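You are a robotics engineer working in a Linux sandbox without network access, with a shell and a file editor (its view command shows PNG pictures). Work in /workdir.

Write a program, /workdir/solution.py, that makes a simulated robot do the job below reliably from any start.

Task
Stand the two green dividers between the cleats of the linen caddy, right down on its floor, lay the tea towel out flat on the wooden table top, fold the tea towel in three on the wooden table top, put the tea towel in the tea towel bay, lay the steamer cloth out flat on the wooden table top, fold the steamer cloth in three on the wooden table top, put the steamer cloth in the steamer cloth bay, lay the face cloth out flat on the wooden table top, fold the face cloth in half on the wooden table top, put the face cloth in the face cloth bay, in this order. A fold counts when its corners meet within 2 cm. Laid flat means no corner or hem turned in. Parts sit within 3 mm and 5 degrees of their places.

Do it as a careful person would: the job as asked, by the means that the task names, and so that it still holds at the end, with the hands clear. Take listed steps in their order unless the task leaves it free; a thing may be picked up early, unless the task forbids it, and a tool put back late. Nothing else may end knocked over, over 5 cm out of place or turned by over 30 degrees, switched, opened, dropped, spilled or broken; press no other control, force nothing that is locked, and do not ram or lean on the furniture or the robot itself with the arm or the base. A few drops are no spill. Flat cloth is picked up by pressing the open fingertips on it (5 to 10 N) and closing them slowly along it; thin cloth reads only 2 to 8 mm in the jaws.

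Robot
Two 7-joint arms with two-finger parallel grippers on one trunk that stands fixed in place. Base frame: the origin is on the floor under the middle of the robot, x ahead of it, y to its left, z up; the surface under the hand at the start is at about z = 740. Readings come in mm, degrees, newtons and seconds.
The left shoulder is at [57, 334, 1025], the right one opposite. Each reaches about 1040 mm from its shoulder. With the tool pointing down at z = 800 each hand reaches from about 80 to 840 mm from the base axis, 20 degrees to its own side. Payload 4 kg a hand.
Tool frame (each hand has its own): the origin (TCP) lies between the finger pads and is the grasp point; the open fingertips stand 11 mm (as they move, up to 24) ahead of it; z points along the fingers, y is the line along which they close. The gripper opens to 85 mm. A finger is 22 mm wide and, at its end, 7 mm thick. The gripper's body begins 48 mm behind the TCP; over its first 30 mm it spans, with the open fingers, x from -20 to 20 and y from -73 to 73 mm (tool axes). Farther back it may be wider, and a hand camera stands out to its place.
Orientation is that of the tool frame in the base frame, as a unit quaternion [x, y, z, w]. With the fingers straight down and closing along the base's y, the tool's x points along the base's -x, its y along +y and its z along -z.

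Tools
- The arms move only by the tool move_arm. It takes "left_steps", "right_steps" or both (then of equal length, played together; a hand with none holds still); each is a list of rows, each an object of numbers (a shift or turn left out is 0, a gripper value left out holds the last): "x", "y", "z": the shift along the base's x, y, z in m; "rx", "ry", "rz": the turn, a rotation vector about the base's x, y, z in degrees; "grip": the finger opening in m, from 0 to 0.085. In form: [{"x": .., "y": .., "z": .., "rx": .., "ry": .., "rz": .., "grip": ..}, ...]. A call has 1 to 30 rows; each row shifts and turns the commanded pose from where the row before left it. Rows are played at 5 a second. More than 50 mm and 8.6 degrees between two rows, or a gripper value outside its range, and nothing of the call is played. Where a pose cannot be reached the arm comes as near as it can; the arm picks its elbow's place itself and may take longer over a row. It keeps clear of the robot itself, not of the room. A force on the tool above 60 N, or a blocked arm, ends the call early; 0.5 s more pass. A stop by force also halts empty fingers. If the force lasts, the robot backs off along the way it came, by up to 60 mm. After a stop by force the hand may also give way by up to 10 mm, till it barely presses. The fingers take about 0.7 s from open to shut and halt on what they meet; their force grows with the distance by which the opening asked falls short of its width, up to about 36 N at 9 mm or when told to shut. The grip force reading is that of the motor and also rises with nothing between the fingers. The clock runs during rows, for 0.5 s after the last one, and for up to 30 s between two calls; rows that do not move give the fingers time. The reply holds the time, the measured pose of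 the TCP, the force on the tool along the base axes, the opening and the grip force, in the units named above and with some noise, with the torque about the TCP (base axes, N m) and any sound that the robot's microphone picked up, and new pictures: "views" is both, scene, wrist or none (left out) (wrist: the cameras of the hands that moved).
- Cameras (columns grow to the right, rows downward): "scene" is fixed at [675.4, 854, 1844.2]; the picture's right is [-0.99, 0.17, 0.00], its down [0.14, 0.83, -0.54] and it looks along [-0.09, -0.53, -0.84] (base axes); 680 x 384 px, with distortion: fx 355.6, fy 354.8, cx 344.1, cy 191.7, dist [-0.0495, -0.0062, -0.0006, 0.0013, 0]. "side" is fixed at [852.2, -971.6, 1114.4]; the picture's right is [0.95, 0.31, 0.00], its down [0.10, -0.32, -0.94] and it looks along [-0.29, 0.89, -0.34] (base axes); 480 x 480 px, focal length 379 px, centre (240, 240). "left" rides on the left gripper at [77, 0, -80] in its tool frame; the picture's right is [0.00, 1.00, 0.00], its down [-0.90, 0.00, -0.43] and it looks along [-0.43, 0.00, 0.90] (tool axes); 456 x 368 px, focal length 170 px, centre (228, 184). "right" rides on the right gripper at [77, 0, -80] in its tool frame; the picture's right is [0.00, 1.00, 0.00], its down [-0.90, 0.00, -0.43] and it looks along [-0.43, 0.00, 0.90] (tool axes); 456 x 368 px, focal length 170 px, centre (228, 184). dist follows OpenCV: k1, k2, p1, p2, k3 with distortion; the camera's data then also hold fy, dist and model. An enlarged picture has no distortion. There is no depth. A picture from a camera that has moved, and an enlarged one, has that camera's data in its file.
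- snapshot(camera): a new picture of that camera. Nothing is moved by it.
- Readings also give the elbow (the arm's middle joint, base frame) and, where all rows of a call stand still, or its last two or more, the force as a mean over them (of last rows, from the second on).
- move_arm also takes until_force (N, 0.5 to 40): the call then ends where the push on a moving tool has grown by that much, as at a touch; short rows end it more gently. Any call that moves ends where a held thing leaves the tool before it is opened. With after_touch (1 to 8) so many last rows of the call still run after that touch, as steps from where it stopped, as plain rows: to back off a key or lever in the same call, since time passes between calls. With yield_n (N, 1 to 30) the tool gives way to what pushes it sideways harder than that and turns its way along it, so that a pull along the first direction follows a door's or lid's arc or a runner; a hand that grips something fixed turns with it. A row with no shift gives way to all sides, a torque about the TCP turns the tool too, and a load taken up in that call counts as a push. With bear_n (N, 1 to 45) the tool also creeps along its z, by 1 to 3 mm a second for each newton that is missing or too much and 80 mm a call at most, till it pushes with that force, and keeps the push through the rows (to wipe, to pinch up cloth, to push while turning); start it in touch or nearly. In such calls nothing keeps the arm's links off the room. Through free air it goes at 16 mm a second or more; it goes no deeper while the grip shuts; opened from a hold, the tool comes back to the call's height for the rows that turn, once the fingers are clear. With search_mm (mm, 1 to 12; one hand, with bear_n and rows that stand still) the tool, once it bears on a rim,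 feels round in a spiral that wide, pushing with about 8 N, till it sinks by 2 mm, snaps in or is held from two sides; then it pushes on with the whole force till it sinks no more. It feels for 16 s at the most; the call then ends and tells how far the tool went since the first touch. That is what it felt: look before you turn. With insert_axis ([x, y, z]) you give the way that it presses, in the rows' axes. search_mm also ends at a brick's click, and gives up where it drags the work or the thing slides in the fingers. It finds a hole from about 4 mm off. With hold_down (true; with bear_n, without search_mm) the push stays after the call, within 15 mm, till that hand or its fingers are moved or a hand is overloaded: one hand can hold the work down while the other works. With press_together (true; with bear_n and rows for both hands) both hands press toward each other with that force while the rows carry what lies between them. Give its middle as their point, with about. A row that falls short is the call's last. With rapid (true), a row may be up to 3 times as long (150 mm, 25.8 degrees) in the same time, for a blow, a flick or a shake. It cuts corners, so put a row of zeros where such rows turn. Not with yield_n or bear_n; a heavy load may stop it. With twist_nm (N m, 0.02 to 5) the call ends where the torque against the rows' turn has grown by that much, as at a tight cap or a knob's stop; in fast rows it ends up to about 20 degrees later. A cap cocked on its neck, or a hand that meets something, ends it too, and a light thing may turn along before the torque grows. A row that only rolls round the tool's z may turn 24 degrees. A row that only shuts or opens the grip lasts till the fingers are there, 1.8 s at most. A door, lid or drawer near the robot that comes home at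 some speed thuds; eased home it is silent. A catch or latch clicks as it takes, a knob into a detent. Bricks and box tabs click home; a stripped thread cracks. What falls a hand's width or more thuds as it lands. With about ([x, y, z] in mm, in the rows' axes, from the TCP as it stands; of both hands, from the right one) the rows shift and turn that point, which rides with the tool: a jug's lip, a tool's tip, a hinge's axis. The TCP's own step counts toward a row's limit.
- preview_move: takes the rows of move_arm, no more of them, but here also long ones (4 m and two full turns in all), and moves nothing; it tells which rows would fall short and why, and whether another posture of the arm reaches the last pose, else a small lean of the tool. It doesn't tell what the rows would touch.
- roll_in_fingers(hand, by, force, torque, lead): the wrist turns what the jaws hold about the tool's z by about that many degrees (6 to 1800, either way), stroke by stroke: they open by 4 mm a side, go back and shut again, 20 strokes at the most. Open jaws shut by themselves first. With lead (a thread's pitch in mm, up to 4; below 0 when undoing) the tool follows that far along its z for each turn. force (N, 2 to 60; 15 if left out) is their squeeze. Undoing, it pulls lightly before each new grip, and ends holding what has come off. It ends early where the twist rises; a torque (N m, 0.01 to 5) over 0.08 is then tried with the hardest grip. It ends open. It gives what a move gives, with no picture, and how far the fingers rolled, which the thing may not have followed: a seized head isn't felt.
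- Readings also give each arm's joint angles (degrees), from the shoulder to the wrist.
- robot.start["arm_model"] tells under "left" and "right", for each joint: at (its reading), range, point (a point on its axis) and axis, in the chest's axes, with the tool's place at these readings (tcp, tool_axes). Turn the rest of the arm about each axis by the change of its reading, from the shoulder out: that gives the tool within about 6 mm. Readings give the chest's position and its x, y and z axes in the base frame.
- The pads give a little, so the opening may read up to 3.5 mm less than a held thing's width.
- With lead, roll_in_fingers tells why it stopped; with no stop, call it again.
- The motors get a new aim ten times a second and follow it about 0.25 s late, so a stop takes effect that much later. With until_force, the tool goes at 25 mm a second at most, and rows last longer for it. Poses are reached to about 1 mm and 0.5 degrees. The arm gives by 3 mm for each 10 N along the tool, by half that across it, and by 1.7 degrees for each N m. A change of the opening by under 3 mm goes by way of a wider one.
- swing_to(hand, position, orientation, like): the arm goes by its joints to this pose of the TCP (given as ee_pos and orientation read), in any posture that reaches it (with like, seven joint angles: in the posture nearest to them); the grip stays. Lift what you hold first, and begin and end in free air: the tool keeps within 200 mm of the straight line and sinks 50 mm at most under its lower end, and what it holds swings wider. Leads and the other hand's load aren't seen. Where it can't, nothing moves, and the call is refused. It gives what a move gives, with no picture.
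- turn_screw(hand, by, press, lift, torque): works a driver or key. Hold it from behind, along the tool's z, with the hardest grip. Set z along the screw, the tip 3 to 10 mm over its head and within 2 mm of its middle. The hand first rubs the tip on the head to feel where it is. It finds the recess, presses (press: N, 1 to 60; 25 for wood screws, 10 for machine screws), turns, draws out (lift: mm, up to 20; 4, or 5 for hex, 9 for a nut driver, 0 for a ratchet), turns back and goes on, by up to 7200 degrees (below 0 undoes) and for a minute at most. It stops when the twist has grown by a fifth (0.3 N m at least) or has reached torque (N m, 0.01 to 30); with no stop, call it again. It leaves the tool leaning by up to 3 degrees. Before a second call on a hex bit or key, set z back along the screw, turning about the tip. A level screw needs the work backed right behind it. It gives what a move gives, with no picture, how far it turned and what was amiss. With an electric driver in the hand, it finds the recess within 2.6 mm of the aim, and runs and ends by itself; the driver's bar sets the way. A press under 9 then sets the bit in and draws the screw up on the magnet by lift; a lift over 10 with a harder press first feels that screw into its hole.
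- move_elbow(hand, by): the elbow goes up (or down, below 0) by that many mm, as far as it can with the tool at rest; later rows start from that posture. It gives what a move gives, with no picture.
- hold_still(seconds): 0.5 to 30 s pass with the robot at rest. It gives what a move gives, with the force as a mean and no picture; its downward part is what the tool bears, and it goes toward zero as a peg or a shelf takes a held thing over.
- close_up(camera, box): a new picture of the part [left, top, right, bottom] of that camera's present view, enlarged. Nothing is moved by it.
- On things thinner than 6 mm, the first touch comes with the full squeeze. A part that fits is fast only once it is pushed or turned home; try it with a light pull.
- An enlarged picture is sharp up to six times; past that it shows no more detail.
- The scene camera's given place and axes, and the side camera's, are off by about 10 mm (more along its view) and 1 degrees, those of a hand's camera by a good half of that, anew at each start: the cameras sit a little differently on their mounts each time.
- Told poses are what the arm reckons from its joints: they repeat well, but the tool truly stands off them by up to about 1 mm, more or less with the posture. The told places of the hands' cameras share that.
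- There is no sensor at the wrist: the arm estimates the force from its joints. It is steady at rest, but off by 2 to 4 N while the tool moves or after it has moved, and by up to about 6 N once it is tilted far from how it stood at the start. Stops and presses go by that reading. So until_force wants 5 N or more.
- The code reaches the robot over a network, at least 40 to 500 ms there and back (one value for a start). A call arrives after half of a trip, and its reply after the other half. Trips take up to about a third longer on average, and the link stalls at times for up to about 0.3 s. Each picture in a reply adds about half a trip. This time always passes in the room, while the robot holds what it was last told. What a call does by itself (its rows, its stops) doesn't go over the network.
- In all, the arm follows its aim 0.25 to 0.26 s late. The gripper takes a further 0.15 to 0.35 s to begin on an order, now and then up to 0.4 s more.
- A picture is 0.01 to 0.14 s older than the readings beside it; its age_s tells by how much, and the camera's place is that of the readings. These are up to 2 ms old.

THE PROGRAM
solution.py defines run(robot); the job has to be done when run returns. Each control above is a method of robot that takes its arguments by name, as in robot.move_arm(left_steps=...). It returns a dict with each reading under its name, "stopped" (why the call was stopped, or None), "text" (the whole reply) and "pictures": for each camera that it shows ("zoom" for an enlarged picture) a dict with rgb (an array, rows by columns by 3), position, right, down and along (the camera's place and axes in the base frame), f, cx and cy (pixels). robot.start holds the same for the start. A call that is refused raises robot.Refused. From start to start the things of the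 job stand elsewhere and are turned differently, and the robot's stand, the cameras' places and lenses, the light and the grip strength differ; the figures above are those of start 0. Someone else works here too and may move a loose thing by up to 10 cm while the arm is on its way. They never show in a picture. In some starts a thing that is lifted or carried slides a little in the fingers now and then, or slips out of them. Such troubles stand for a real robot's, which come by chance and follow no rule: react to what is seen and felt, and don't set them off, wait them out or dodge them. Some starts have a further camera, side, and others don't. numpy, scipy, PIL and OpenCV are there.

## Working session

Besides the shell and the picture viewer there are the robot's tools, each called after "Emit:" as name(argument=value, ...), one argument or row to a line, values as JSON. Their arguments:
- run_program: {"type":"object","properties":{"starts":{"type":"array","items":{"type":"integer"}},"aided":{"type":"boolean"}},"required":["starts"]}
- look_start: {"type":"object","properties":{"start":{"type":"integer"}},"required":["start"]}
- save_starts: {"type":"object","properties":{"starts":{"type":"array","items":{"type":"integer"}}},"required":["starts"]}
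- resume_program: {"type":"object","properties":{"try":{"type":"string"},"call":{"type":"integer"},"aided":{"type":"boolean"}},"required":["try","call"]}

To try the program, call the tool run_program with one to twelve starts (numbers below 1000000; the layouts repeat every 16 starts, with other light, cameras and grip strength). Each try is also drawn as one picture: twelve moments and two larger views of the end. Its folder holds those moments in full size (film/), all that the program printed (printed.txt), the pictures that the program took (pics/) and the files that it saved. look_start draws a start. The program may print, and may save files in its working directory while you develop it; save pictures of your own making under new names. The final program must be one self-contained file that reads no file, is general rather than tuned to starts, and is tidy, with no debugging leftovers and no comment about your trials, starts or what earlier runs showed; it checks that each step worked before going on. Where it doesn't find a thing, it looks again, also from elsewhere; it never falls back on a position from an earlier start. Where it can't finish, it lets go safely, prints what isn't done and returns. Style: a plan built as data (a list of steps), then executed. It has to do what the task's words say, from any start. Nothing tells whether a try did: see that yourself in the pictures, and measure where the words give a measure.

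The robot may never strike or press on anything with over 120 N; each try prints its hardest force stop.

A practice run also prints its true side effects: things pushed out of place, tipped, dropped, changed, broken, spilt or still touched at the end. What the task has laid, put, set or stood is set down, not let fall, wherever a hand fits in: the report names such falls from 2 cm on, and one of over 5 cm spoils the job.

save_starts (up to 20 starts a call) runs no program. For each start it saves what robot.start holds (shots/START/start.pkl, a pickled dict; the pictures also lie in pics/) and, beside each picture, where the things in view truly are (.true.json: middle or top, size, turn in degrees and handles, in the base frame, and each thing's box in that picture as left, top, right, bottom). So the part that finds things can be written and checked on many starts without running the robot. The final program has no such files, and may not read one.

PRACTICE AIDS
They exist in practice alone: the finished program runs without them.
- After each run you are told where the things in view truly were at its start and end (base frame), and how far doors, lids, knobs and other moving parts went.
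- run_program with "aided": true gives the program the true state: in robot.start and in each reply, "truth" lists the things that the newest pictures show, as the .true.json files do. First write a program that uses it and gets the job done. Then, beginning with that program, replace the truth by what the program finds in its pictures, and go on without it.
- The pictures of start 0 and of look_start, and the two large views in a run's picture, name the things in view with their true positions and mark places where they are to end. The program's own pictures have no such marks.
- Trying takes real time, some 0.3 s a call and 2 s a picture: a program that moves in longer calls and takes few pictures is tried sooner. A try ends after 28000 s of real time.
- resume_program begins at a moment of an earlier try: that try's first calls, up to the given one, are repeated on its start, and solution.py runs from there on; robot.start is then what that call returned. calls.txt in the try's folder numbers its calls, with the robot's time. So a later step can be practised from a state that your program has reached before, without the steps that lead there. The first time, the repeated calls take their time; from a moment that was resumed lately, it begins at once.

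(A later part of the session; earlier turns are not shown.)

Emit:
run_program(
  starts=[0,1,2,3,4,5,6,9,26,27,28,29],
  aided=true,
)

```text
start 0: the program ran to its end; ended at 34 s after 23 calls; force stops 0; side effects: none; picture: runs/004_start0/film.png
truly, at the start (base frame, mm): caddy divider middle [584.0, 6.0, 761.0], turned 3.0 degrees; caddy divider middle [542.0, -59.0, 761.0], turned -1.0 degrees; tea towel middle [402.0, 385.0, 756.0], its own corners [[360.0, 509.0, 759.0], [326.0, 453.0, 741.0], [536.0, 284.0, 741.0], [403.0, 390.0, 768.0]], 26% lying open; wooden table top top [651.0, 150.0, 740.0], turned -90.0 degrees; tea towel bay top [434.0, -260.0, 746.0], turned -90.0 degrees; steamer cloth middle [671.0, 411.0, 756.0], its own corners [[641.0, 472.0, 743.0], [671.0, 373.0, 741.0], [701.0, 314.0, 741.0], [711.0, 525.0, 741.0]], 32% lying open; steamer cloth bay top [588.0, -260.0, 746.0], turned -90.0 degrees; face cloth middle [764.0, 107.0, 757.0], its own corners [[705.0, 182.0, 743.0], [727.0, 60.0, 743.0], [847.0, 4.0, 743.0], [809.0, 192.0, 744.0]], 34% lying open; face cloth bay top [738.0, -260.0, 746.0], turned -90.0 degrees; linen caddy middle [584.0, -260.0, 762.0], turned -90.0 degrees
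truly, at the end (base frame, mm): caddy divider middle [584.0, 6.0, 761.0], turned 3.0 degrees; caddy divider middle [542.0, -59.0, 761.0], turned -1.0 degrees; tea towel middle [402.0, 385.0, 756.0], its own corners [[360.0, 509.0, 759.0], [326.0, 453.0, 741.0], [536.0, 284.0, 741.0], [403.0, 390.0, 768.0]], 26% lying open; wooden table top top [651.0, 150.0, 740.0], turned -90.0 degrees; tea towel bay top [434.0, -260.0, 746.0], turned -90.0 degrees; steamer cloth middle [671.0, 411.0, 756.0], its own corners [[641.0, 472.0, 743.0], [671.0, 373.0, 741.0], [701.0, 314.0, 741.0], [711.0, 525.0, 741.0]], 32% lying open; steamer cloth bay top [588.0, -260.0, 746.0], turned -90.0 degrees; face cloth middle [764.0, 107.0, 757.0], its own corners [[705.0, 182.0, 743.0], [727.0, 60.0, 743.0], [847.0, 4.0, 743.0], [809.0, 192.0, 744.0]], 34% lying open; face cloth bay top [738.0, -260.0, 746.0], turned -90.0 degrees; linen caddy middle [584.0, -260.0, 762.0], turned -90.0 degrees
  #1 t=7.7 real=12 swing_to 0  L [519.9, 399.8, 1130.5] F[-0.7, 0.0, 0.1] o85.1/0 j[-12, 10, -2, 82, -2, 73, 11]
  #2 t=16.3 real=27 swing_to 0  R [520.1, -250.1, 1129.6] F[-1.5, -0.6, -1.0] o85.1/0 j[13, 10, 2, 82, 2, 74, -12]
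  #6 t=18.5 real=35 move_arm 2 {'rapid': True} L [493.9, 360.4, 950.5] F[-0.2, -0.5, 1.5] o85.1/0 j[-9, 12, -4, 117, -2, 31, 6] | R [543.5, -259.8, 951.7] F[0.2, -0.1, 0.0] o85.1/0 j[12, 18, 2, 108, 5, 35, -14]
  #9 t=21.4 real=41 move_arm 5 {'rapid': True} L [534.4, 359.9, 999.6] F[-1.5, 0.5, 0.6] o85.1/0 j[28, 30, 51, 84, -24, 77, -75] | R [583.8, -260.6, 1000.8] F[-1.6, -1.3, -0.7] o85.1/0 j[-21, 44, -60, 70, 37, 85, 66]
  #12 t=24.8 real=48 move_arm 7 {'rapid': True} L [534.2, 359.9, 939.3] F[-0.3, 0.6, 2.0] o85.1/0 j[37, 73, 113, 92, -71, 110, -175] | R [582.7, -259.6, 941.8] F[-0.3, -1.0, -0.4] o85.1/0 j[-22, 80, -116, 77, 86, 118, 176]
     ! right hand out of reach, approached as far as the arm can: row 6 (row 6: joint 6, 7 at its end (1 is at the shoulder); short by 2.0 mm and 3.0 degrees)
  #15 t=26.8 real=54 move_arm 6 {'rapid': True} L [532.9, 361.0, 937.5] F[-1.2, -0.2, 0.0] o85.1/0 j[35, 78, 119, 92, -75, 117, -175] | R [582.8, -259.9, 941.8] F[0.0, -1.1, -0.9] o85.1/0 j[-21, 80, -116, 77, 86, 118, 175]
     ! left hand out of reach, approached as far as the arm can: row 1 (row 1: joint 6, 7 at its end (1 is at the shoulder); short by 11.0 mm and 18.0 degrees)
     ! right hand out of reach, approached as far as the arm can: row 1 (row 1: joint 6, 7 at its end (1 is at the shoulder); short by 13.0 mm and 21.0 degrees)
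  #18 t=28.2 real=58 move_arm 16  R [581.7, -258.4, 940.6] F[-0.2, -0.4, -1.4] o85.1/0 j[-22, 80, -116, 78, 86, 117, 175]
     ! right hand out of reach, approached as far as the arm can: row 1 (row 1: joint 6, 7 at its end (1 is at the shoulder); short by 11.0 mm and 8.0 degrees)
  #21 t=33.0 real=67 move_arm 18  R [514.5, -200.5, 830.7] F[-0.9, -1.3, 0.9] o85.1/0 j[-23, 64, -77, 97, 65, 76, 22]

start 1: the program ran to its end; ended at 33 s after 23 calls; force stops 0; side effects: none; picture: runs/004_start1/film.png
truly, at the start (base frame, mm): caddy divider middle [426.0, 251.0, 761.0], turned -7.0 degrees; caddy divider middle [562.0, 132.0, 761.0], turned 7.0 degrees; tea towel middle [367.0, 515.0, 755.0], its own corners [[320.0, 645.0, 767.0], [302.0, 588.0, 742.0], [484.0, 471.0, 741.0], [397.0, 474.0, 757.0]], 25% lying open; wooden table top top [601.0, 300.0, 740.0], turned -90.0 degrees; tea towel bay top [384.0, -110.0, 746.0], turned -90.0 degrees; steamer cloth middle [616.0, 584.0, 759.0], its own corners [[567.0, 629.0, 741.0], [621.0, 532.0, 741.0], [577.0, 552.0, 796.0], [621.0, 700.0, 741.0]], 25% lying open; steamer cloth bay top [538.0, -110.0, 746.0], turned -90.0 degrees; face cloth middle [761.0, 302.0, 759.0], its own corners [[675.0, 337.0, 743.0], [718.0, 263.0, 744.0], [882.0, 239.0, 743.0], [752.0, 400.0, 745.0]], 37% lying open; face cloth bay top [688.0, -110.0, 746.0], turned -90.0 degrees; orange t-shirt middle [607.0, -513.0, 778.0], its own corners (two of the hem, then the upper outer ends) [[591.0, -556.0, 746.0], [594.0, -490.0, 746.0], [590.0, -423.0, 746.0], [646.0, -571.0, 746.0]], the middle of its top edge [611.0, -476.0, 793.0], 18% lying open; washing basket middle [503.0, -505.0, 777.0], turned -90.0 degrees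; orange t-shirt middle [405.0, -494.0, 777.0], its own corners (two of the hem, then the upper outer ends) [[335.0, -496.0, 747.0], [396.0, -497.0, 746.0], [435.0, -591.0, 746.0], [348.0, -416.0, 751.0]], the middle of its top edge [490.0, -493.0, 748.0], 19% lying open; linen caddy middle [534.0, -110.0, 762.0], turned -90.0 degrees
truly, at the end (base frame, mm): caddy divider middle [426.0, 251.0, 761.0], turned -7.0 degrees; caddy divider middle [562.0, 132.0, 761.0], turned 7.0 degrees; tea towel middle [367.0, 515.0, 755.0], its own corners [[320.0, 645.0, 767.0], [302.0, 588.0, 742.0], [484.0, 471.0, 741.0], [397.0, 474.0, 757.0]], 25% lying open; wooden table top top [601.0, 300.0, 740.0], turned -90.0 degrees; tea towel bay top [384.0, -110.0, 746.0], turned -90.0 degrees; steamer cloth middle [616.0, 584.0, 759.0], its own corners [[567.0, 629.0, 741.0], [621.0, 532.0, 741.0], [577.0, 552.0, 796.0], [621.0, 700.0, 741.0]], 25% lying open; steamer cloth bay top [538.0, -110.0, 746.0], turned -90.0 degrees; face cloth middle [761.0, 302.0, 759.0], its own corners [[675.0, 337.0, 743.0], [718.0, 263.0, 744.0], [882.0, 239.0, 743.0], [752.0, 400.0, 745.0]], 37% lying open; face cloth bay top [688.0, -110.0, 746.0], turned -90.0 degrees; linen caddy middle [534.0, -110.0, 762.0], turned -90.0 degrees
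  #1 t=8.2 real=18 swing_to 0  L [519.9, 399.9, 1130.2] F[0.2, 1.4, -0.3] o85.2/0 j[-9, 10, 2, 82, -3, 74, 11]
  #2 t=15.5 real=32 swing_to 0  R [520.0, -249.9, 1130.1] F[-1.0, 1.2, -0.5] o85.2/0 j[12, 10, 1, 82, 3, 74, -12]
  #6 t=17.8 real=40 move_arm 2 {'rapid': True} L [444.0, 510.6, 949.6] F[1.9, 0.3, 0.6] o85.2/0 j[-33, 12, 0, 117, -19, 36, 48] | R [493.1, -110.2, 950.0] F[-1.0, 0.4, 1.1] o85.2/0 j[33, 19, -2, 106, 19, 40, -47]
  #9 t=20.7 real=46 move_arm 5 {'rapid': True} L [484.4, 510.2, 1000.1] F[2.1, 0.9, 0.2] o85.2/0 j[17, 34, 67, 88, -31, 80, -48] | R [534.1, -110.0, 1000.3] F[-0.8, 1.2, 0.7] o85.2/0 j[-7, 49, -73, 71, 46, 90, 42]
  #12 t=24.7 real=56 move_arm 7 {'rapid': True} L [484.4, 509.8, 929.9] F[2.2, 1.9, 0.9] o85.2/0 j[18, 75, 115, 95, -72, 112, -176] | R [533.1, -110.6, 932.5] F[-0.6, 0.5, -0.6] o85.2/0 j[-5, 82, -116, 79, 86, 117, 175]
     ! right hand out of reach, approached as far as the arm can: row 7 (row 7: joint 6, 7 at its end (1 is at the shoulder); short by 3.0 mm and 7.0 degrees)
  #15 t=26.0 real=61 move_arm 5 {'rapid': True} L [483.0, 510.2, 928.2] F[0.5, 1.1, 0.7] o85.2/0 j[16, 79, 119, 96, -75, 118, -175] | R [532.2, -111.2, 932.8] F[-0.2, 0.9, -0.6] o85.2/0 j[-5, 82, -116, 79, 86, 117, 175]
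     ! left hand out of reach, approached as far as the arm can: row 1 (row 1: joint 6, 7 at its end (1 is at the shoulder); short by 12.0 mm and 18.0 degrees)
     ! right hand out of reach, approached as far as the arm can: row 1 (row 1: joint 6, 7 at its end (1 is at the shoulder); short by 14.0 mm and 21.0 degrees)
  #18 t=27.1 real=65 move_arm 13  R [530.9, -110.3, 932.7] F[0.0, 0.5, -0.3] o85.2/0 j[-5, 82, -116, 79, 86, 117, 175]
     ! right hand out of reach, approached as far as the arm can: row 1 (row 1: joint 6, 7 at its end (1 is at the shoulder); short by 14.0 mm and 8.0 degrees)
  #21 t=32.2 real=76 move_arm 20  R [466.6, -50.2, 829.9] F[-0.4, -0.1, 0.3] o85.2/0 j[-2, 64, -74, 92, 63, 75, 7]

start 2: the program ran to its end; ended at 34 s after 23 calls; force stops 0; side effects: none; picture: runs/004_start2/film.png
truly, at the start (base frame, mm): caddy divider middle [420.0, 173.0, 761.0], turned 34.0 degrees; caddy divider middle [408.0, 49.0, 761.0], turned 4.0 degrees; tea towel middle [320.0, 447.0, 756.0], its own corners [[240.0, 563.0, 764.0], [222.0, 504.0, 741.0], [462.0, 391.0, 741.0], [444.0, 418.0, 741.0]], 27% lying open; wooden table top top [551.0, 250.0, 740.0], turned -90.0 degrees; tea towel bay top [335.0, -160.0, 746.0], turned -90.0 degrees; steamer cloth middle [621.0, 489.0, 755.0], its own corners [[607.0, 542.0, 741.0], [587.0, 441.0, 748.0], [626.0, 411.0, 748.0], [686.0, 595.0, 741.0]], 32% lying open; steamer cloth bay top [488.0, -160.0, 746.0], turned -90.0 degrees; face cloth middle [654.0, 217.0, 760.0], its own corners [[579.0, 281.0, 743.0], [602.0, 180.0, 743.0], [777.0, 137.0, 743.0], [698.0, 306.0, 744.0]], 34% lying open; face cloth bay top [638.0, -160.0, 746.0], turned -90.0 degrees; linen caddy middle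 [485.0, -160.0, 762.0], turned -90.0 degrees
truly, at the end (base frame, mm): caddy divider middle [420.0, 173.0, 761.0], turned 34.0 degrees; caddy divider middle [408.0, 49.0, 761.0], turned 4.0 degrees; tea towel middle [320.0, 447.0, 756.0], its own corners [[240.0, 563.0, 764.0], [222.0, 504.0, 741.0], [462.0, 391.0, 741.0], [444.0, 418.0, 741.0]], 27% lying open; wooden table top top [551.0, 250.0, 740.0], turned -90.0 degrees; tea towel bay top [335.0, -160.0, 746.0], turned -90.0 degrees; steamer cloth middle [621.0, 489.0, 755.0], its own corners [[607.0, 542.0, 741.0], [587.0, 441.0, 748.0], [626.0, 411.0, 748.0], [686.0, 595.0, 741.0]], 32% lying open; steamer cloth bay top [488.0, -160.0, 746.0], turned -90.0 degrees; face cloth middle [654.0, 217.0, 760.0], its own corners [[579.0, 281.0, 743.0], [602.0, 180.0, 743.0], [777.0, 137.0, 743.0], [698.0, 306.0, 744.0]], 34% lying open; face cloth bay top [638.0, -160.0, 746.0], turned -90.0 degrees; linen caddy middle [485.0, -160.0, 762.0], turned -90.0 degrees
  #1 t=8.6 real=16 swing_to 0  L [519.7, 399.7, 1130.1] F[-1.3, 0.3, 1.1] o85.2/0 j[-10, 10, 1, 82, -3, 73, 12]
  #2 t=16.7 real=31 swing_to 0  R [520.3, -250.3, 1129.6] F[1.1, 0.1, 0.7] o85.2/0 j[13, 10, 1, 82, 3, 74, -12]
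  #6 t=18.7 real=37 move_arm 2 {'rapid': True} L [394.2, 460.5, 950.6] F[-0.4, 1.1, 3.5] o85.2/0 j[-23, 3, 7, 128, -19, 33, 45] | R [444.4, -160.0, 950.5] F[1.6, 0.9, 0.1] o85.2/0 j[28, 11, -3, 118, 19, 35, -45]
  #9 t=21.8 real=45 move_arm 5 {'rapid': True} L [434.8, 460.6, 1000.4] F[-2.1, 0.8, 0.2] o85.2/0 j[25, 22, 62, 99, -20, 71, -59] | R [484.6, -159.4, 1000.1] F[-0.4, 1.6, -3.1] o85.2/0 j[-16, 37, -65, 85, 34, 80, 48]
  #12 t=25.1 real=53 move_arm 7 {'rapid': True} L [435.0, 460.4, 930.2] F[0.1, -0.4, 3.4] o85.2/0 j[29, 67, 111, 108, -62, 101, -175] | R [484.9, -159.9, 930.0] F[-0.8, 1.0, 0.6] o85.2/0 j[-14, 80, -116, 93, 78, 114, 175]
  #15 t=27.1 real=60 move_arm 4 {'rapid': True} L [434.1, 460.9, 923.3] F[1.6, -0.2, 2.4] o85.2/0 j[23, 80, 123, 108, -68, 117, -175] | R [483.4, -159.4, 928.8] F[0.3, -0.5, -1.7] o85.2/0 j[-13, 82, -118, 94, 80, 117, 175]
     ! left hand out of reach, approached as far as the arm can: row 1 (row 1: joint 6, 7 at its end (1 is at the shoulder); short by 11.0 mm and 16.0 degrees)
     ! right hand out of reach, approached as far as the arm can: row 1 (row 1: joint 6, 7 at its end (1 is at the shoulder); short by 16.0 mm and 24.0 degrees)
  #18 t=28.2 real=64 move_arm 12  R [482.2, -157.9, 929.0] F[0.7, -0.4, -0.4] o85.2/0 j[-12, 82, -118, 94, 80, 117, 176]
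     ! right hand out of reach, approached as far as the arm can: row 1 (row 1: joint 6, 7 at its end (1 is at the shoulder); short by 14.0 mm and 8.0 degrees)
  #21 t=33.3 real=74 move_arm 21  R [416.6, -99.2, 829.3] F[-0.7, 0.1, 1.9] o85.2/0 j[-8, 59, -75, 106, 62, 69, 2]

start 3: the program ran to its end; ended at 35 s after 23 calls; force stops 0; side effects: none; picture: runs/004_start3/film.png
truly, at the start (base frame, mm): caddy divider middle [476.0, 71.0, 761.0], turned 150.0 degrees; caddy divider middle [514.0, -41.0, 761.0], turned 2.0 degrees; tea towel middle [415.0, 406.0, 758.0], its own corners [[346.0, 520.0, 757.0], [331.0, 460.0, 741.0], [543.0, 317.0, 741.0], [433.0, 394.0, 783.0]], 24% lying open; wooden table top top [651.0, 150.0, 740.0], turned -90.0 degrees; tea towel bay top [435.0, -260.0, 746.0], turned -90.0 degrees; steamer cloth middle [718.0, 440.0, 759.0], its own corners [[654.0, 492.0, 741.0], [718.0, 381.0, 741.0], [682.0, 395.0, 765.0], [717.0, 546.0, 741.0]], 25% lying open; steamer cloth bay top [588.0, -260.0, 746.0], turned -90.0 degrees; face cloth middle [782.0, 155.0, 759.0], its own corners [[708.0, 220.0, 743.0], [729.0, 123.0, 743.0], [881.0, 51.0, 743.0], [809.0, 252.0, 744.0]], 38% lying open; face cloth bay top [738.0, -260.0, 746.0], turned -90.0 degrees; orange t-shirt middle [455.0, -644.0, 777.0], its own corners (two of the hem, then the upper outer ends) [[385.0, -646.0, 747.0], [446.0, -647.0, 746.0], [485.0, -741.0, 746.0], [398.0, -565.0, 751.0]], the middle of its top edge [541.0, -643.0, 748.0], 19% lying open; washing basket middle [553.0, -655.0, 777.0], turned -90.0 degrees; orange t-shirt middle [657.0, -663.0, 778.0], its own corners (two of the hem, then the upper outer ends) [[641.0, -706.0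, 746.0], [644.0, -640.0, 746.0], [640.0, -573.0, 746.0], [696.0, -721.0, 746.0]], the middle of its top edge [661.0, -626.0, 793.0], 18% lying open; linen caddy middle [585.0, -260.0, 762.0], turned -90.0 degrees
truly, at the end (base frame, mm): caddy divider middle [476.0, 71.0, 761.0], turned 150.0 degrees; caddy divider middle [514.0, -41.0, 761.0], turned 2.0 degrees; tea towel middle [415.0, 406.0, 758.0], its own corners [[346.0, 520.0, 757.0], [331.0, 460.0, 741.0], [543.0, 317.0, 741.0], [433.0, 394.0, 783.0]], 24% lying open; wooden table top top [651.0, 150.0, 740.0], turned -90.0 degrees; tea towel bay top [435.0, -260.0, 746.0], turned -90.0 degrees; steamer cloth middle [718.0, 440.0, 759.0], its own corners [[654.0, 492.0, 741.0], [718.0, 381.0, 741.0], [682.0, 395.0, 765.0], [717.0, 546.0, 741.0]], 25% lying open; steamer cloth bay top [588.0, -260.0, 746.0], turned -90.0 degrees; face cloth middle [782.0, 155.0, 759.0], its own corners [[708.0, 220.0, 743.0], [729.0, 123.0, 743.0], [881.0, 51.0, 743.0], [809.0, 252.0, 744.0]], 38% lying open; face cloth bay top [738.0, -260.0, 746.0], turned -90.0 degrees; linen caddy middle [585.0, -260.0, 762.0], turned -90.0 degrees
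  #1 t=10.0 real=18 swing_to 0  L [520.3, 399.5, 1129.9] F[0.4, 0.1, 0.6] o85.1/0 j[-8, 10, 4, 82, -4, 73, 12]
  #2 t=17.2 real=32 swing_to 0  R [520.0, -249.7, 1130.6] F[-1.1, -0.1, 0.5] o85.1/0 j[10, 10, -3, 82, 4, 74, -13]
  #6 t=19.5 real=40 move_arm 2 {'rapid': True} L [494.4, 359.9, 950.2] F[1.0, 0.8, 1.5] o85.1/0 j[-4, 12, 1, 117, -4, 32, 8] | R [544.6, -260.2, 949.4] F[-1.1, -0.1, 0.3] o85.1/0 j[9, 18, -1, 108, 7, 35, -15]
  #9 t=22.6 real=47 move_arm 5 {'rapid': True} L [534.3, 360.4, 999.5] F[-0.2, -0.3, 0.9] o85.1/0 j[27, 30, 50, 84, -24, 77, -75] | R [584.8, -260.7, 999.3] F[-0.6, 0.2, -1.4] o85.1/0 j[-21, 44, -60, 70, 37, 85, 66]
  #12 t=26.2 real=56 move_arm 7 {'rapid': True} L [534.9, 359.7, 939.6] F[-0.2, -1.7, 0.7] o85.1/0 j[37, 72, 112, 91, -71, 110, -176] | R [584.4, -260.4, 940.3] F[-0.6, -0.9, -1.3] o85.1/0 j[-22, 81, -116, 77, 86, 117, 175]
     ! right hand out of reach, approached as far as the arm can: row 6 (row 6: joint 6, 7 at its end (1 is at the shoulder); short by 1.0 mm and 3.0 degrees)
  #15 t=28.3 real=62 move_arm 6 {'rapid': True} L [534.1, 361.1, 938.2] F[0.4, -1.3, 0.4] o85.1/0 j[34, 78, 119, 92, -76, 117, -175] | R [584.2, -260.1, 940.7] F[-0.6, -1.2, -0.8] o85.1/0 j[-22, 80, -116, 77, 86, 117, 175]
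     ! left hand out of reach, approached as far as the arm can: row 1 (row 1: joint 6, 7 at its end (1 is at the shoulder); short by 11.0 mm and 18.0 degrees)
     ! right hand out of reach, approached as far as the arm can: row 1 (row 1: joint 6, 7 at its end (1 is at the shoulder); short by 13.0 mm and 21.0 degrees)
  #18 t=29.8 real=67 move_arm 16  R [582.1, -259.4, 939.6] F[0.8, -1.1, 0.3] o85.1/0 j[-22, 81, -116, 77, 86, 117, 175]
     ! right hand out of reach, approached as far as the arm can: row 1 (row 1: joint 6, 7 at its end (1 is at the shoulder); short by 11.0 mm and 8.0 degrees)
  #21 t=34.6 real=77 move_arm 18  R [517.8, -200.3, 830.2] F[0.1, 1.8, -0.6] o85.1/0 j[-23, 65, -78, 96, 66, 76, 22]

start 4: the program ran to its end; ended at 38 s after 23 calls; force stops 0; side effects: none; picture: runs/004_start4/film.png
truly, at the start (base frame, mm): caddy divider middle [580.0, 105.0, 761.0], turned 67.0 degrees; caddy divider middle [509.0, -76.0, 761.0], turned 1.0 degrees; tea towel middle [465.0, 367.0, 755.0], its own corners [[434.0, 487.0, 753.0], [397.0, 436.0, 743.0], [597.0, 297.0, 741.0], [467.0, 351.0, 744.0]], 25% lying open; wooden table top top [651.0, 150.0, 740.0], turned -90.0 degrees; tea towel bay top [434.0, -260.0, 746.0], turned -90.0 degrees; steamer cloth middle [714.0, 398.0, 761.0], its own corners [[652.0, 428.0, 741.0], [705.0, 347.0, 741.0], [689.0, 361.0, 795.0], [735.0, 491.0, 741.0]], 22% lying open; steamer cloth bay top [588.0, -260.0, 746.0], turned -90.0 degrees; face cloth middle [828.0, 183.0, 759.0], its own corners [[763.0, 253.0, 743.0], [771.0, 155.0, 744.0], [916.0, 70.0, 743.0], [868.0, 277.0, 745.0]], 38% lying open; face cloth bay top [738.0, -260.0, 746.0], turned -90.0 degrees; orange t-shirt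 middle [455.0, -644.0, 777.0], its own corners (two of the hem, then the upper outer ends) [[385.0, -646.0, 747.0], [446.0, -647.0, 746.0], [485.0, -741.0, 746.0], [398.0, -566.0, 751.0]], the middle of its top edge [540.0, -643.0, 748.0], 19% lying open; washing basket middle [553.0, -655.0, 777.0], turned -90.0 degrees; orange t-shirt middle [657.0, -663.0, 778.0], its own corners (two of the hem, then the upper outer ends) [[641.0, -706.0, 746.0], [644.0, -640.0, 746.0], [640.0, -573.0, 746.0], [696.0, -721.0, 746.0]], the middle of its top edge [661.0, -626.0, 793.0], 18% lying open
truly, at the end (base frame, mm): caddy divider middle [580.0, 105.0, 761.0], turned 67.0 degrees; caddy divider middle [509.0, -76.0, 761.0], turned 1.0 degrees; tea towel middle [465.0, 367.0, 755.0], its own corners [[434.0, 487.0, 753.0], [397.0, 436.0, 743.0], [597.0, 297.0, 741.0], [467.0, 351.0, 744.0]], 25% lying open; wooden table top top [651.0, 150.0, 740.0], turned -90.0 degrees; tea towel bay top [434.0, -260.0, 746.0], turned -90.0 degrees; steamer cloth middle [714.0, 398.0, 761.0], its own corners [[652.0, 428.0, 741.0], [705.0, 347.0, 741.0], [689.0, 361.0, 795.0], [735.0, 491.0, 741.0]], 22% lying open; steamer cloth bay top [588.0, -260.0, 746.0], turned -90.0 degrees; face cloth middle [828.0, 183.0, 759.0], its own corners [[763.0, 253.0, 743.0], [771.0, 155.0, 744.0], [916.0, 70.0, 743.0], [868.0, 277.0, 745.0]], 38% lying open; face cloth bay top [738.0, -260.0, 746.0], turned -90.0 degrees; linen caddy middle [584.0, -260.0, 762.0], turned -90.0 degrees
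  #1 t=8.7 real=14 swing_to 0  L [520.2, 399.9, 1130.1] F[-0.7, -0.2, 0.2] o85.1/0 j[-8, 10, 3, 82, -4, 73, 12]
  #2 t=15.9 real=27 swing_to 0  R [520.2, -250.0, 1130.0] F[-0.3, 0.1, 0.3] o85.1/0 j[11, 10, -1, 82, 3, 74, -12]
  #6 t=19.1 real=36 move_arm 2 {'rapid': True} L [493.4, 360.6, 950.3] F[0.5, 0.3, -0.9] o85.1/0 j[-5, 12, 1, 117, -3, 32, 8] | R [544.1, -260.2, 949.9] F[-0.3, 0.5, 1.3] o85.1/0 j[10, 18, 0, 108, 6, 34, -14]
  #9 t=22.8 real=43 move_arm 5 {'rapid': True} L [534.0, 360.0, 999.9] F[-0.6, -0.8, 0.7] o85.1/0 j[28, 30, 51, 85, -24, 76, -75] | R [583.4, -260.5, 999.8] F[0.1, 0.7, -0.7] o85.1/0 j[-21, 44, -60, 70, 37, 85, 66]
  #12 t=26.8 real=53 move_arm 7 {'rapid': True} L [533.8, 359.7, 939.9] F[-0.3, -1.3, 1.1] o85.1/0 j[37, 72, 112, 92, -70, 110, -176] | R [583.2, -259.1, 941.7] F[-1.1, -0.2, 1.2] o85.1/0 j[-22, 81, -116, 77, 86, 118, 175]
     ! right hand out of reach, approached as far as the arm can: row 6 (row 6: joint 6, 7 at its end (1 is at the shoulder); short by 1.0 mm and 3.0 degrees)
  #15 t=29.3 real=59 move_arm 6 {'rapid': True} L [532.7, 361.3, 938.4] F[0.2, -1.4, 0.7] o85.1/0 j[35, 78, 119, 92, -75, 117, -175] | R [582.0, -259.8, 941.1] F[-0.5, -0.7, 1.3] o85.1/0 j[-22, 80, -116, 77, 86, 118, 175]
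     ! left hand out of reach, approached as far as the arm can: row 1 (row 1: joint 6, 7 at its end (1 is at the shoulder); short by 11.0 mm and 18.0 degrees)
     ! right hand out of reach, approached as far as the arm can: row 1 (row 1: joint 6, 7 at its end (1 is at the shoulder); short by 13.0 mm and 21.0 degrees)
  #18 t=31.4 real=65 move_arm 15  R [580.8, -259.5, 940.2] F[-0.9, -0.2, 1.4] o85.1/0 j[-22, 81, -116, 78, 86, 117, 176]
     ! right hand out of reach, approached as far as the arm can: row 1 (row 1: joint 6, 7 at its end (1 is at the shoulder); short by 12.0 mm and 8.0 degrees)
  #21 t=36.8 real=77 move_arm 18  R [515.9, -200.2, 830.3] F[0.0, -1.7, 1.6] o85.1/0 j[-23, 68, -81, 97, 68, 80, 20]

start 5: the program ran to its end; ended at 36 s after 23 calls; force stops 0; side effects: none; picture: runs/004_start5/film.png
truly, at the start (base frame, mm): caddy divider middle [547.0, 46.0, 761.0], turned -5.0 degrees; caddy divider middle [498.0, -22.0, 761.0], turned -3.0 degrees; tea towel middle [363.0, 430.0, 756.0], its own corners [[322.0, 560.0, 759.0], [284.0, 508.0, 744.0], [470.0, 331.0, 748.0], [470.0, 354.0, 741.0]], 26% lying open; wooden table top top [601.0, 200.0, 740.0], turned -90.0 degrees; tea towel bay top [384.0, -210.0, 746.0], turned -90.0 degrees; steamer cloth middle [640.0, 528.0, 758.0], its own corners [[587.0, 549.0, 741.0], [645.0, 464.0, 741.0], [691.0, 495.0, 741.0], [610.0, 642.0, 741.0]], 29% lying open; steamer cloth bay top [538.0, -210.0, 746.0], turned -90.0 degrees; face cloth middle [668.0, 241.0, 757.0], its own corners [[565.0, 260.0, 743.0], [632.0, 195.0, 751.0], [805.0, 211.0, 743.0], [634.0, 334.0, 744.0]], 39% lying open; face cloth bay top [688.0, -210.0, 746.0], turned -90.0 degrees; linen caddy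 middle [534.0, -210.0, 762.0], turned -90.0 degrees
truly, at the end (base frame, mm): caddy divider middle [547.0, 46.0, 761.0], turned -5.0 degrees; caddy divider middle [498.0, -22.0, 761.0], turned -3.0 degrees; tea towel middle [363.0, 430.0, 756.0], its own corners [[322.0, 560.0, 759.0], [284.0, 508.0, 744.0], [470.0, 331.0, 748.0], [470.0, 354.0, 741.0]], 26% lying open; wooden table top top [601.0, 200.0, 740.0], turned -90.0 degrees; tea towel bay top [384.0, -210.0, 746.0], turned -90.0 degrees; steamer cloth middle [640.0, 528.0, 758.0], its own corners [[587.0, 549.0, 741.0], [645.0, 464.0, 741.0], [691.0, 495.0, 741.0], [610.0, 642.0, 741.0]], 29% lying open; steamer cloth bay top [538.0, -210.0, 746.0], turned -90.0 degrees; face cloth middle [668.0, 241.0, 757.0], its own corners [[565.0, 260.0, 743.0], [632.0, 195.0, 751.0], [805.0, 211.0, 743.0], [634.0, 334.0, 744.0]], 39% lying open; face cloth bay top [688.0, -210.0, 746.0], turned -90.0 degrees; linen caddy middle [534.0, -210.0, 762.0], turned -90.0 degrees
  #1 t=8.9 real=19 swing_to 0  L [519.7, 399.8, 1130.3] F[0.1, 0.1, -1.1] o85.2/0 j[-8, 10, 3, 82, -4, 73, 12]
  #2 t=17.2 real=33 swing_to 0  R [519.9, -250.2, 1129.7] F[-1.5, 0.3, -1.0] o85.2/0 j[13, 10, 2, 82, 2, 74, -12]
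  #6 t=19.6 real=41 move_arm 2 {'rapid': True} L [444.1, 410.4, 950.5] F[-0.3, 0.4, 0.8] o85.2/0 j[-14, 7, 3, 123, -11, 32, 25] | R [494.0, -210.0, 950.5] F[-1.9, 0.6, -2.1] o85.2/0 j[21, 14, 1, 114, 12, 34, -29]
  #9 t=22.9 real=48 move_arm 5 {'rapid': True} L [484.3, 409.9, 1000.4] F[0.0, -0.5, -0.5] o85.2/0 j[26, 25, 54, 93, -20, 73, -69] | R [534.3, -209.8, 1000.6] F[-0.4, 1.6, -2.5] o85.2/0 j[-18, 38, -58, 79, 32, 80, 60]
  #12 t=27.4 real=60 move_arm 7 {'rapid': True} L [483.5, 411.0, 931.6] F[0.6, -1.0, 1.6] o85.2/0 j[30, 79, 121, 101, -71, 117, -175] | R [533.2, -209.4, 935.2] F[-1.2, -0.8, -0.4] o85.2/0 j[-18, 81, -117, 86, 82, 117, 175]
     ! left hand out of reach, approached as far as the arm can: row 7 (row 7: joint 6, 7 at its end (1 is at the shoulder); short by 3.0 mm and 6.0 degrees)
     ! right hand out of reach, approached as far as the arm can: row 7 (row 7: joint 6, 7 at its end (1 is at the shoulder); short by 5.0 mm and 12.0 degrees)
  #15 t=28.9 real=65 move_arm 5 {'rapid': True} L [482.2, 411.2, 931.8] F[2.1, -0.7, 0.2] o85.2/0 j[30, 79, 121, 101, -71, 117, -176] | R [533.3, -209.5, 935.5] F[-1.1, -0.6, -0.8] o85.2/0 j[-18, 81, -117, 86, 82, 117, 176]
     ! left hand out of reach, approached as far as the arm can: row 1 (row 1: joint 6, 7 at its end (1 is at the shoulder); short by 14.0 mm and 21.0 degrees)
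     ! right hand out of reach, approached as far as the arm can: row 1 (row 1: joint 6, 7 at its end (1 is at the shoulder); short by 15.0 mm and 22.0 degrees)
  #18 t=30.5 real=70 move_arm 14  R [531.6, -208.3, 934.5] F[-1.5, -1.0, -0.9] o85.2/0 j[-18, 81, -117, 87, 82, 117, 176]
     ! right hand out of reach, approached as far as the arm can: row 1 (row 1: joint 6, 7 at its end (1 is at the shoulder); short by 12.0 mm and 8.0 degrees)
  #21 t=35.6 real=80 move_arm 19  R [464.5, -149.5, 829.9] F[-1.0, -0.4, -0.4] o85.2/0 j[-17, 63, -78, 103, 65, 74, 10]

start 6: the program ran to its end; ended at 29 s after 23 calls; force stops 0; side effects: none; picture: runs/004_start6/film.png
truly, at the start (base frame, mm): caddy divider middle [638.0, 50.0, 761.0], turned 29.0 degrees; caddy divider middle [594.0, -53.0, 761.0], turned 1.0 degrees; tea towel middle [397.0, 398.0, 758.0], its own corners [[362.0, 526.0, 764.0], [331.0, 481.0, 742.0], [524.0, 283.0, 741.0], [468.0, 286.0, 745.0]], 23% lying open; wooden table top top [651.0, 150.0, 740.0], turned -90.0 degrees; tea towel bay top [435.0, -260.0, 746.0], turned -90.0 degrees; steamer cloth middle [640.0, 405.0, 754.0], its own corners [[609.0, 462.0, 743.0], [598.0, 364.0, 744.0], [661.0, 293.0, 741.0], [700.0, 517.0, 741.0]], 36% lying open; steamer cloth bay top [588.0, -260.0, 746.0], turned -90.0 degrees; face cloth middle [801.0, 165.0, 759.0], its own corners [[695.0, 177.0, 743.0], [785.0, 100.0, 748.0], [938.0, 113.0, 745.0], [796.0, 268.0, 744.0]], 38% lying open; face cloth bay top [738.0, -260.0, 746.0], turned -90.0 degrees; linen caddy middle [585.0, -260.0, 762.0], turned -90.0 degrees
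truly, at the end (base frame, mm): caddy divider middle [638.0, 50.0, 761.0], turned 29.0 degrees; caddy divider middle [594.0, -53.0, 761.0], turned 1.0 degrees; tea towel middle [397.0, 398.0, 758.0], its own corners [[362.0, 526.0, 764.0], [331.0, 481.0, 742.0], [524.0, 283.0, 741.0], [468.0, 286.0, 745.0]], 23% lying open; wooden table top top [651.0, 150.0, 740.0], turned -90.0 degrees; tea towel bay top [435.0, -260.0, 746.0], turned -90.0 degrees; steamer cloth middle [640.0, 405.0, 754.0], its own corners [[609.0, 462.0, 743.0], [598.0, 364.0, 744.0], [661.0, 293.0, 741.0], [700.0, 517.0, 741.0]], 36% lying open; steamer cloth bay top [588.0, -260.0, 746.0], turned -90.0 degrees; face cloth middle [801.0, 165.0, 759.0], its own corners [[695.0, 177.0, 743.0], [785.0, 100.0, 748.0], [938.0, 113.0, 745.0], [796.0, 268.0, 744.0]], 38% lying open; face cloth bay top [738.0, -260.0, 746.0], turned -90.0 degrees; linen caddy middle [585.0, -260.0, 762.0], turned -90.0 degrees
  #1 t=7.7 real=13 swing_to 0  L [519.6, 400.2, 1130.3] F[0.3, -0.5, -0.9] o85.2/0 j[-11, 10, 0, 82, -3, 74, 11]
  #2 t=15.8 real=29 swing_to 0  R [520.1, -250.2, 1129.6] F[0.5, -0.7, -0.3] o85.2/0 j[12, 10, 0, 82, 3, 74, -12]
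  #6 t=17.4 real=35 move_arm 2 {'rapid': True} L [495.1, 359.8, 950.2] F[-0.7, 1.9, 2.5] o85.2/0 j[-8, 12, -2, 117, -3, 32, 7] | R [544.3, -259.3, 950.9] F[1.9, -2.0, 2.2] o85.2/0 j[11, 18, 1, 108, 5, 35, -14]
  #9 t=19.8 real=41 move_arm 5 {'rapid': True} L [535.4, 359.3, 1000.1] F[0.2, 2.7, 0.9] o85.2/0 j[28, 30, 51, 84, -24, 76, -75] | R [584.3, -260.9, 1000.6] F[0.5, -0.2, -0.8] o85.2/0 j[-21, 44, -60, 70, 37, 85, 66]
  #12 t=22.6 real=48 move_arm 7 {'rapid': True} L [535.6, 359.8, 939.7] F[1.2, 2.1, 1.4] o85.2/0 j[36, 74, 113, 92, -72, 112, -176] | R [584.0, -259.9, 941.6] F[1.7, -1.2, 0.0] o85.2/0 j[-22, 80, -116, 77, 86, 117, 176]
     ! right hand out of reach, approached as far as the arm can: row 6 (row 6: joint 6, 7 at its end (1 is at the shoulder); short by 2.0 mm and 3.0 degrees)
  #15 t=23.9 real=53 move_arm 6 {'rapid': True} L [534.5, 360.7, 937.9] F[0.4, -0.1, -1.3] o85.2/0 j[35, 78, 118, 92, -75, 117, -175] | R [583.2, -259.8, 941.0] F[0.3, -1.1, 1.7] o85.2/0 j[-22, 80, -116, 77, 86, 117, 175]
     ! left hand out of reach, approached as far as the arm can: row 1 (row 1: joint 6, 7 at its end (1 is at the shoulder); short by 12.0 mm and 18.0 degrees)
     ! right hand out of reach, approached as far as the arm can: row 1 (row 1: joint 6, 7 at its end (1 is at the shoulder); short by 13.0 mm and 21.0 degrees)
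  #18 t=24.9 real=56 move_arm 15  R [581.0, -258.8, 939.9] F[1.6, 0.3, 1.8] o85.2/0 j[-22, 80, -116, 78, 86, 117, 175]
     ! right hand out of reach, approached as far as the arm can: row 1 (row 1: joint 6, 7 at its end (1 is at the shoulder); short by 12.0 mm and 8.0 degrees)
  #21 t=29.2 real=65 move_arm 18  R [516.7, -199.4, 831.0] F[1.6, -2.3, 1.4] o85.2/0 j[-22, 64, -77, 96, 65, 75, 22]

start 9: the program ran to its end; ended at 34 s after 23 calls; force stops 0; side effects: none; picture: runs/004_start9/film.png
truly, at the start (base frame, mm): caddy divider middle [559.0, 160.0, 761.0], turned -16.0 degrees; caddy divider middle [578.0, 41.0, 761.0], turned 4.0 degrees; tea towel middle [430.0, 497.0, 758.0], its own corners [[405.0, 617.0, 760.0], [377.0, 571.0, 742.0], [530.0, 399.0, 745.0], [433.0, 499.0, 793.0]], 25% lying open; wooden table top top [651.0, 250.0, 740.0], turned -90.0 degrees; tea towel bay top [434.0, -160.0, 746.0], turned -90.0 degrees; steamer cloth middle [719.0, 465.0, 755.0], its own corners [[681.0, 523.0, 742.0], [717.0, 411.0, 741.0], [740.0, 363.0, 741.0], [762.0, 576.0, 741.0]], 32% lying open; steamer cloth bay top [588.0, -160.0, 746.0], turned -90.0 degrees; face cloth middle [773.0, 246.0, 759.0], its own corners [[694.0, 297.0, 743.0], [725.0, 207.0, 743.0], [896.0, 167.0, 743.0], [783.0, 345.0, 744.0]], 38% lying open; face cloth bay top [738.0, -160.0, 746.0], turned -90.0 degrees; linen caddy middle [584.0, -160.0, 762.0], turned -90.0 degrees
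truly, at the end (base frame, mm): caddy divider middle [559.0, 160.0, 761.0], turned -16.0 degrees; caddy divider middle [578.0, 41.0, 761.0], turned 4.0 degrees; tea towel middle [430.0, 497.0, 758.0], its own corners [[405.0, 617.0, 760.0], [377.0, 571.0, 742.0], [530.0, 399.0, 745.0], [433.0, 499.0, 793.0]], 25% lying open; wooden table top top [651.0, 250.0, 740.0], turned -90.0 degrees; tea towel bay top [434.0, -160.0, 746.0], turned -90.0 degrees; steamer cloth middle [719.0, 465.0, 755.0], its own corners [[681.0, 523.0, 742.0], [717.0, 411.0, 741.0], [740.0, 363.0, 741.0], [762.0, 576.0, 741.0]], 32% lying open; steamer cloth bay top [588.0, -160.0, 746.0], turned -90.0 degrees; face cloth middle [773.0, 246.0, 759.0], its own corners [[694.0, 297.0, 743.0], [725.0, 207.0, 743.0], [896.0, 167.0, 743.0], [783.0, 345.0, 744.0]], 38% lying open; face cloth bay top [738.0, -160.0, 746.0], turned -90.0 degrees; linen caddy middle [584.0, -160.0, 762.0], turned -90.0 degrees
  #1 t=8.6 real=16 swing_to 0  L [519.8, 400.0, 1129.6] F[-2.6, -0.6, 1.1] o85.1/0 j[-9, 10, 1, 82, -3, 73, 11]
  #2 t=16.9 real=31 swing_to 0  R [519.7, -250.1, 1130.0] F[0.3, -0.5, -0.2] o85.1/0 j[14, 10, 3, 82, 2, 73, -12]
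  #6 t=18.9 real=39 move_arm 2 {'rapid': True} L [494.2, 460.5, 951.3] F[-0.8, -1.5, 1.8] o85.1/0 j[-20, 14, 2, 113, -14, 35, 32] | R [544.2, -159.8, 950.2] F[1.7, -0.7, 0.0] o85.1/0 j[24, 22, 0, 102, 13, 39, -33]
  #9 t=21.8 real=46 move_arm 5 {'rapid': True} L [535.1, 459.3, 1000.6] F[-2.6, 0.5, 0.4] o85.1/0 j[20, 36, 62, 81, -32, 82, -57] | R [583.8, -159.6, 1000.0] F[2.1, -1.0, 1.7] o85.1/0 j[-9, 49, -65, 64, 43, 90, 55]
  #12 t=26.1 real=55 move_arm 7 {'rapid': True} L [533.3, 460.2, 935.4] F[-0.9, 1.0, 0.4] o85.1/0 j[22, 78, 118, 89, -78, 118, -175] | R [583.1, -159.6, 938.1] F[0.9, -1.0, 0.5] o85.1/0 j[-9, 81, -116, 72, 89, 117, 175]
     ! left hand out of reach, approached as far as the arm can: row 7 (row 7: joint 6, 7 at its end (1 is at the shoulder); short by 5.0 mm and 12.0 degrees)
     ! right hand out of reach, approached as far as the arm can: row 7 (row 7: joint 6, 7 at its end (1 is at the shoulder); short by 8.0 mm and 19.0 degrees)
  #15 t=27.5 real=60 move_arm 5 {'rapid': True} L [532.1, 460.8, 934.5] F[-1.5, -0.8, 2.4] o85.1/0 j[22, 78, 118, 89, -77, 117, -175] | R [583.1, -159.7, 938.1] F[1.0, -0.9, 0.5] o85.1/0 j[-9, 81, -116, 72, 89, 117, 175]
     ! left hand out of reach, approached as far as the arm can: row 1 (row 1: joint 6, 7 at its end (1 is at the shoulder); short by 15.0 mm and 22.0 degrees)
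     ! right hand out of reach, approached as far as the arm can: row 1 (row 1: joint 6, 7 at its end (1 is at the shoulder); short by 16.0 mm and 24.0 degrees)
  #18 t=28.7 real=64 move_arm 15  R [581.9, -159.7, 938.2] F[0.6, -1.2, 0.6] o85.1/0 j[-9, 81, -116, 73, 89, 117, 175]
     ! right hand out of reach, approached as far as the arm can: row 1 (row 1: joint 6, 7 at its end (1 is at the shoulder); short by 13.0 mm and 8.0 degrees)
  #21 t=33.5 real=74 move_arm 18  R [515.2, -100.6, 829.7] F[0.2, -1.7, -0.2] o85.1/0 j[-9, 68, -78, 89, 67, 80, 15]

start 26: the program ran to its end; ended at 38 s after 23 calls; force stops 0; side effects: none; picture: runs/004_start26/film.png
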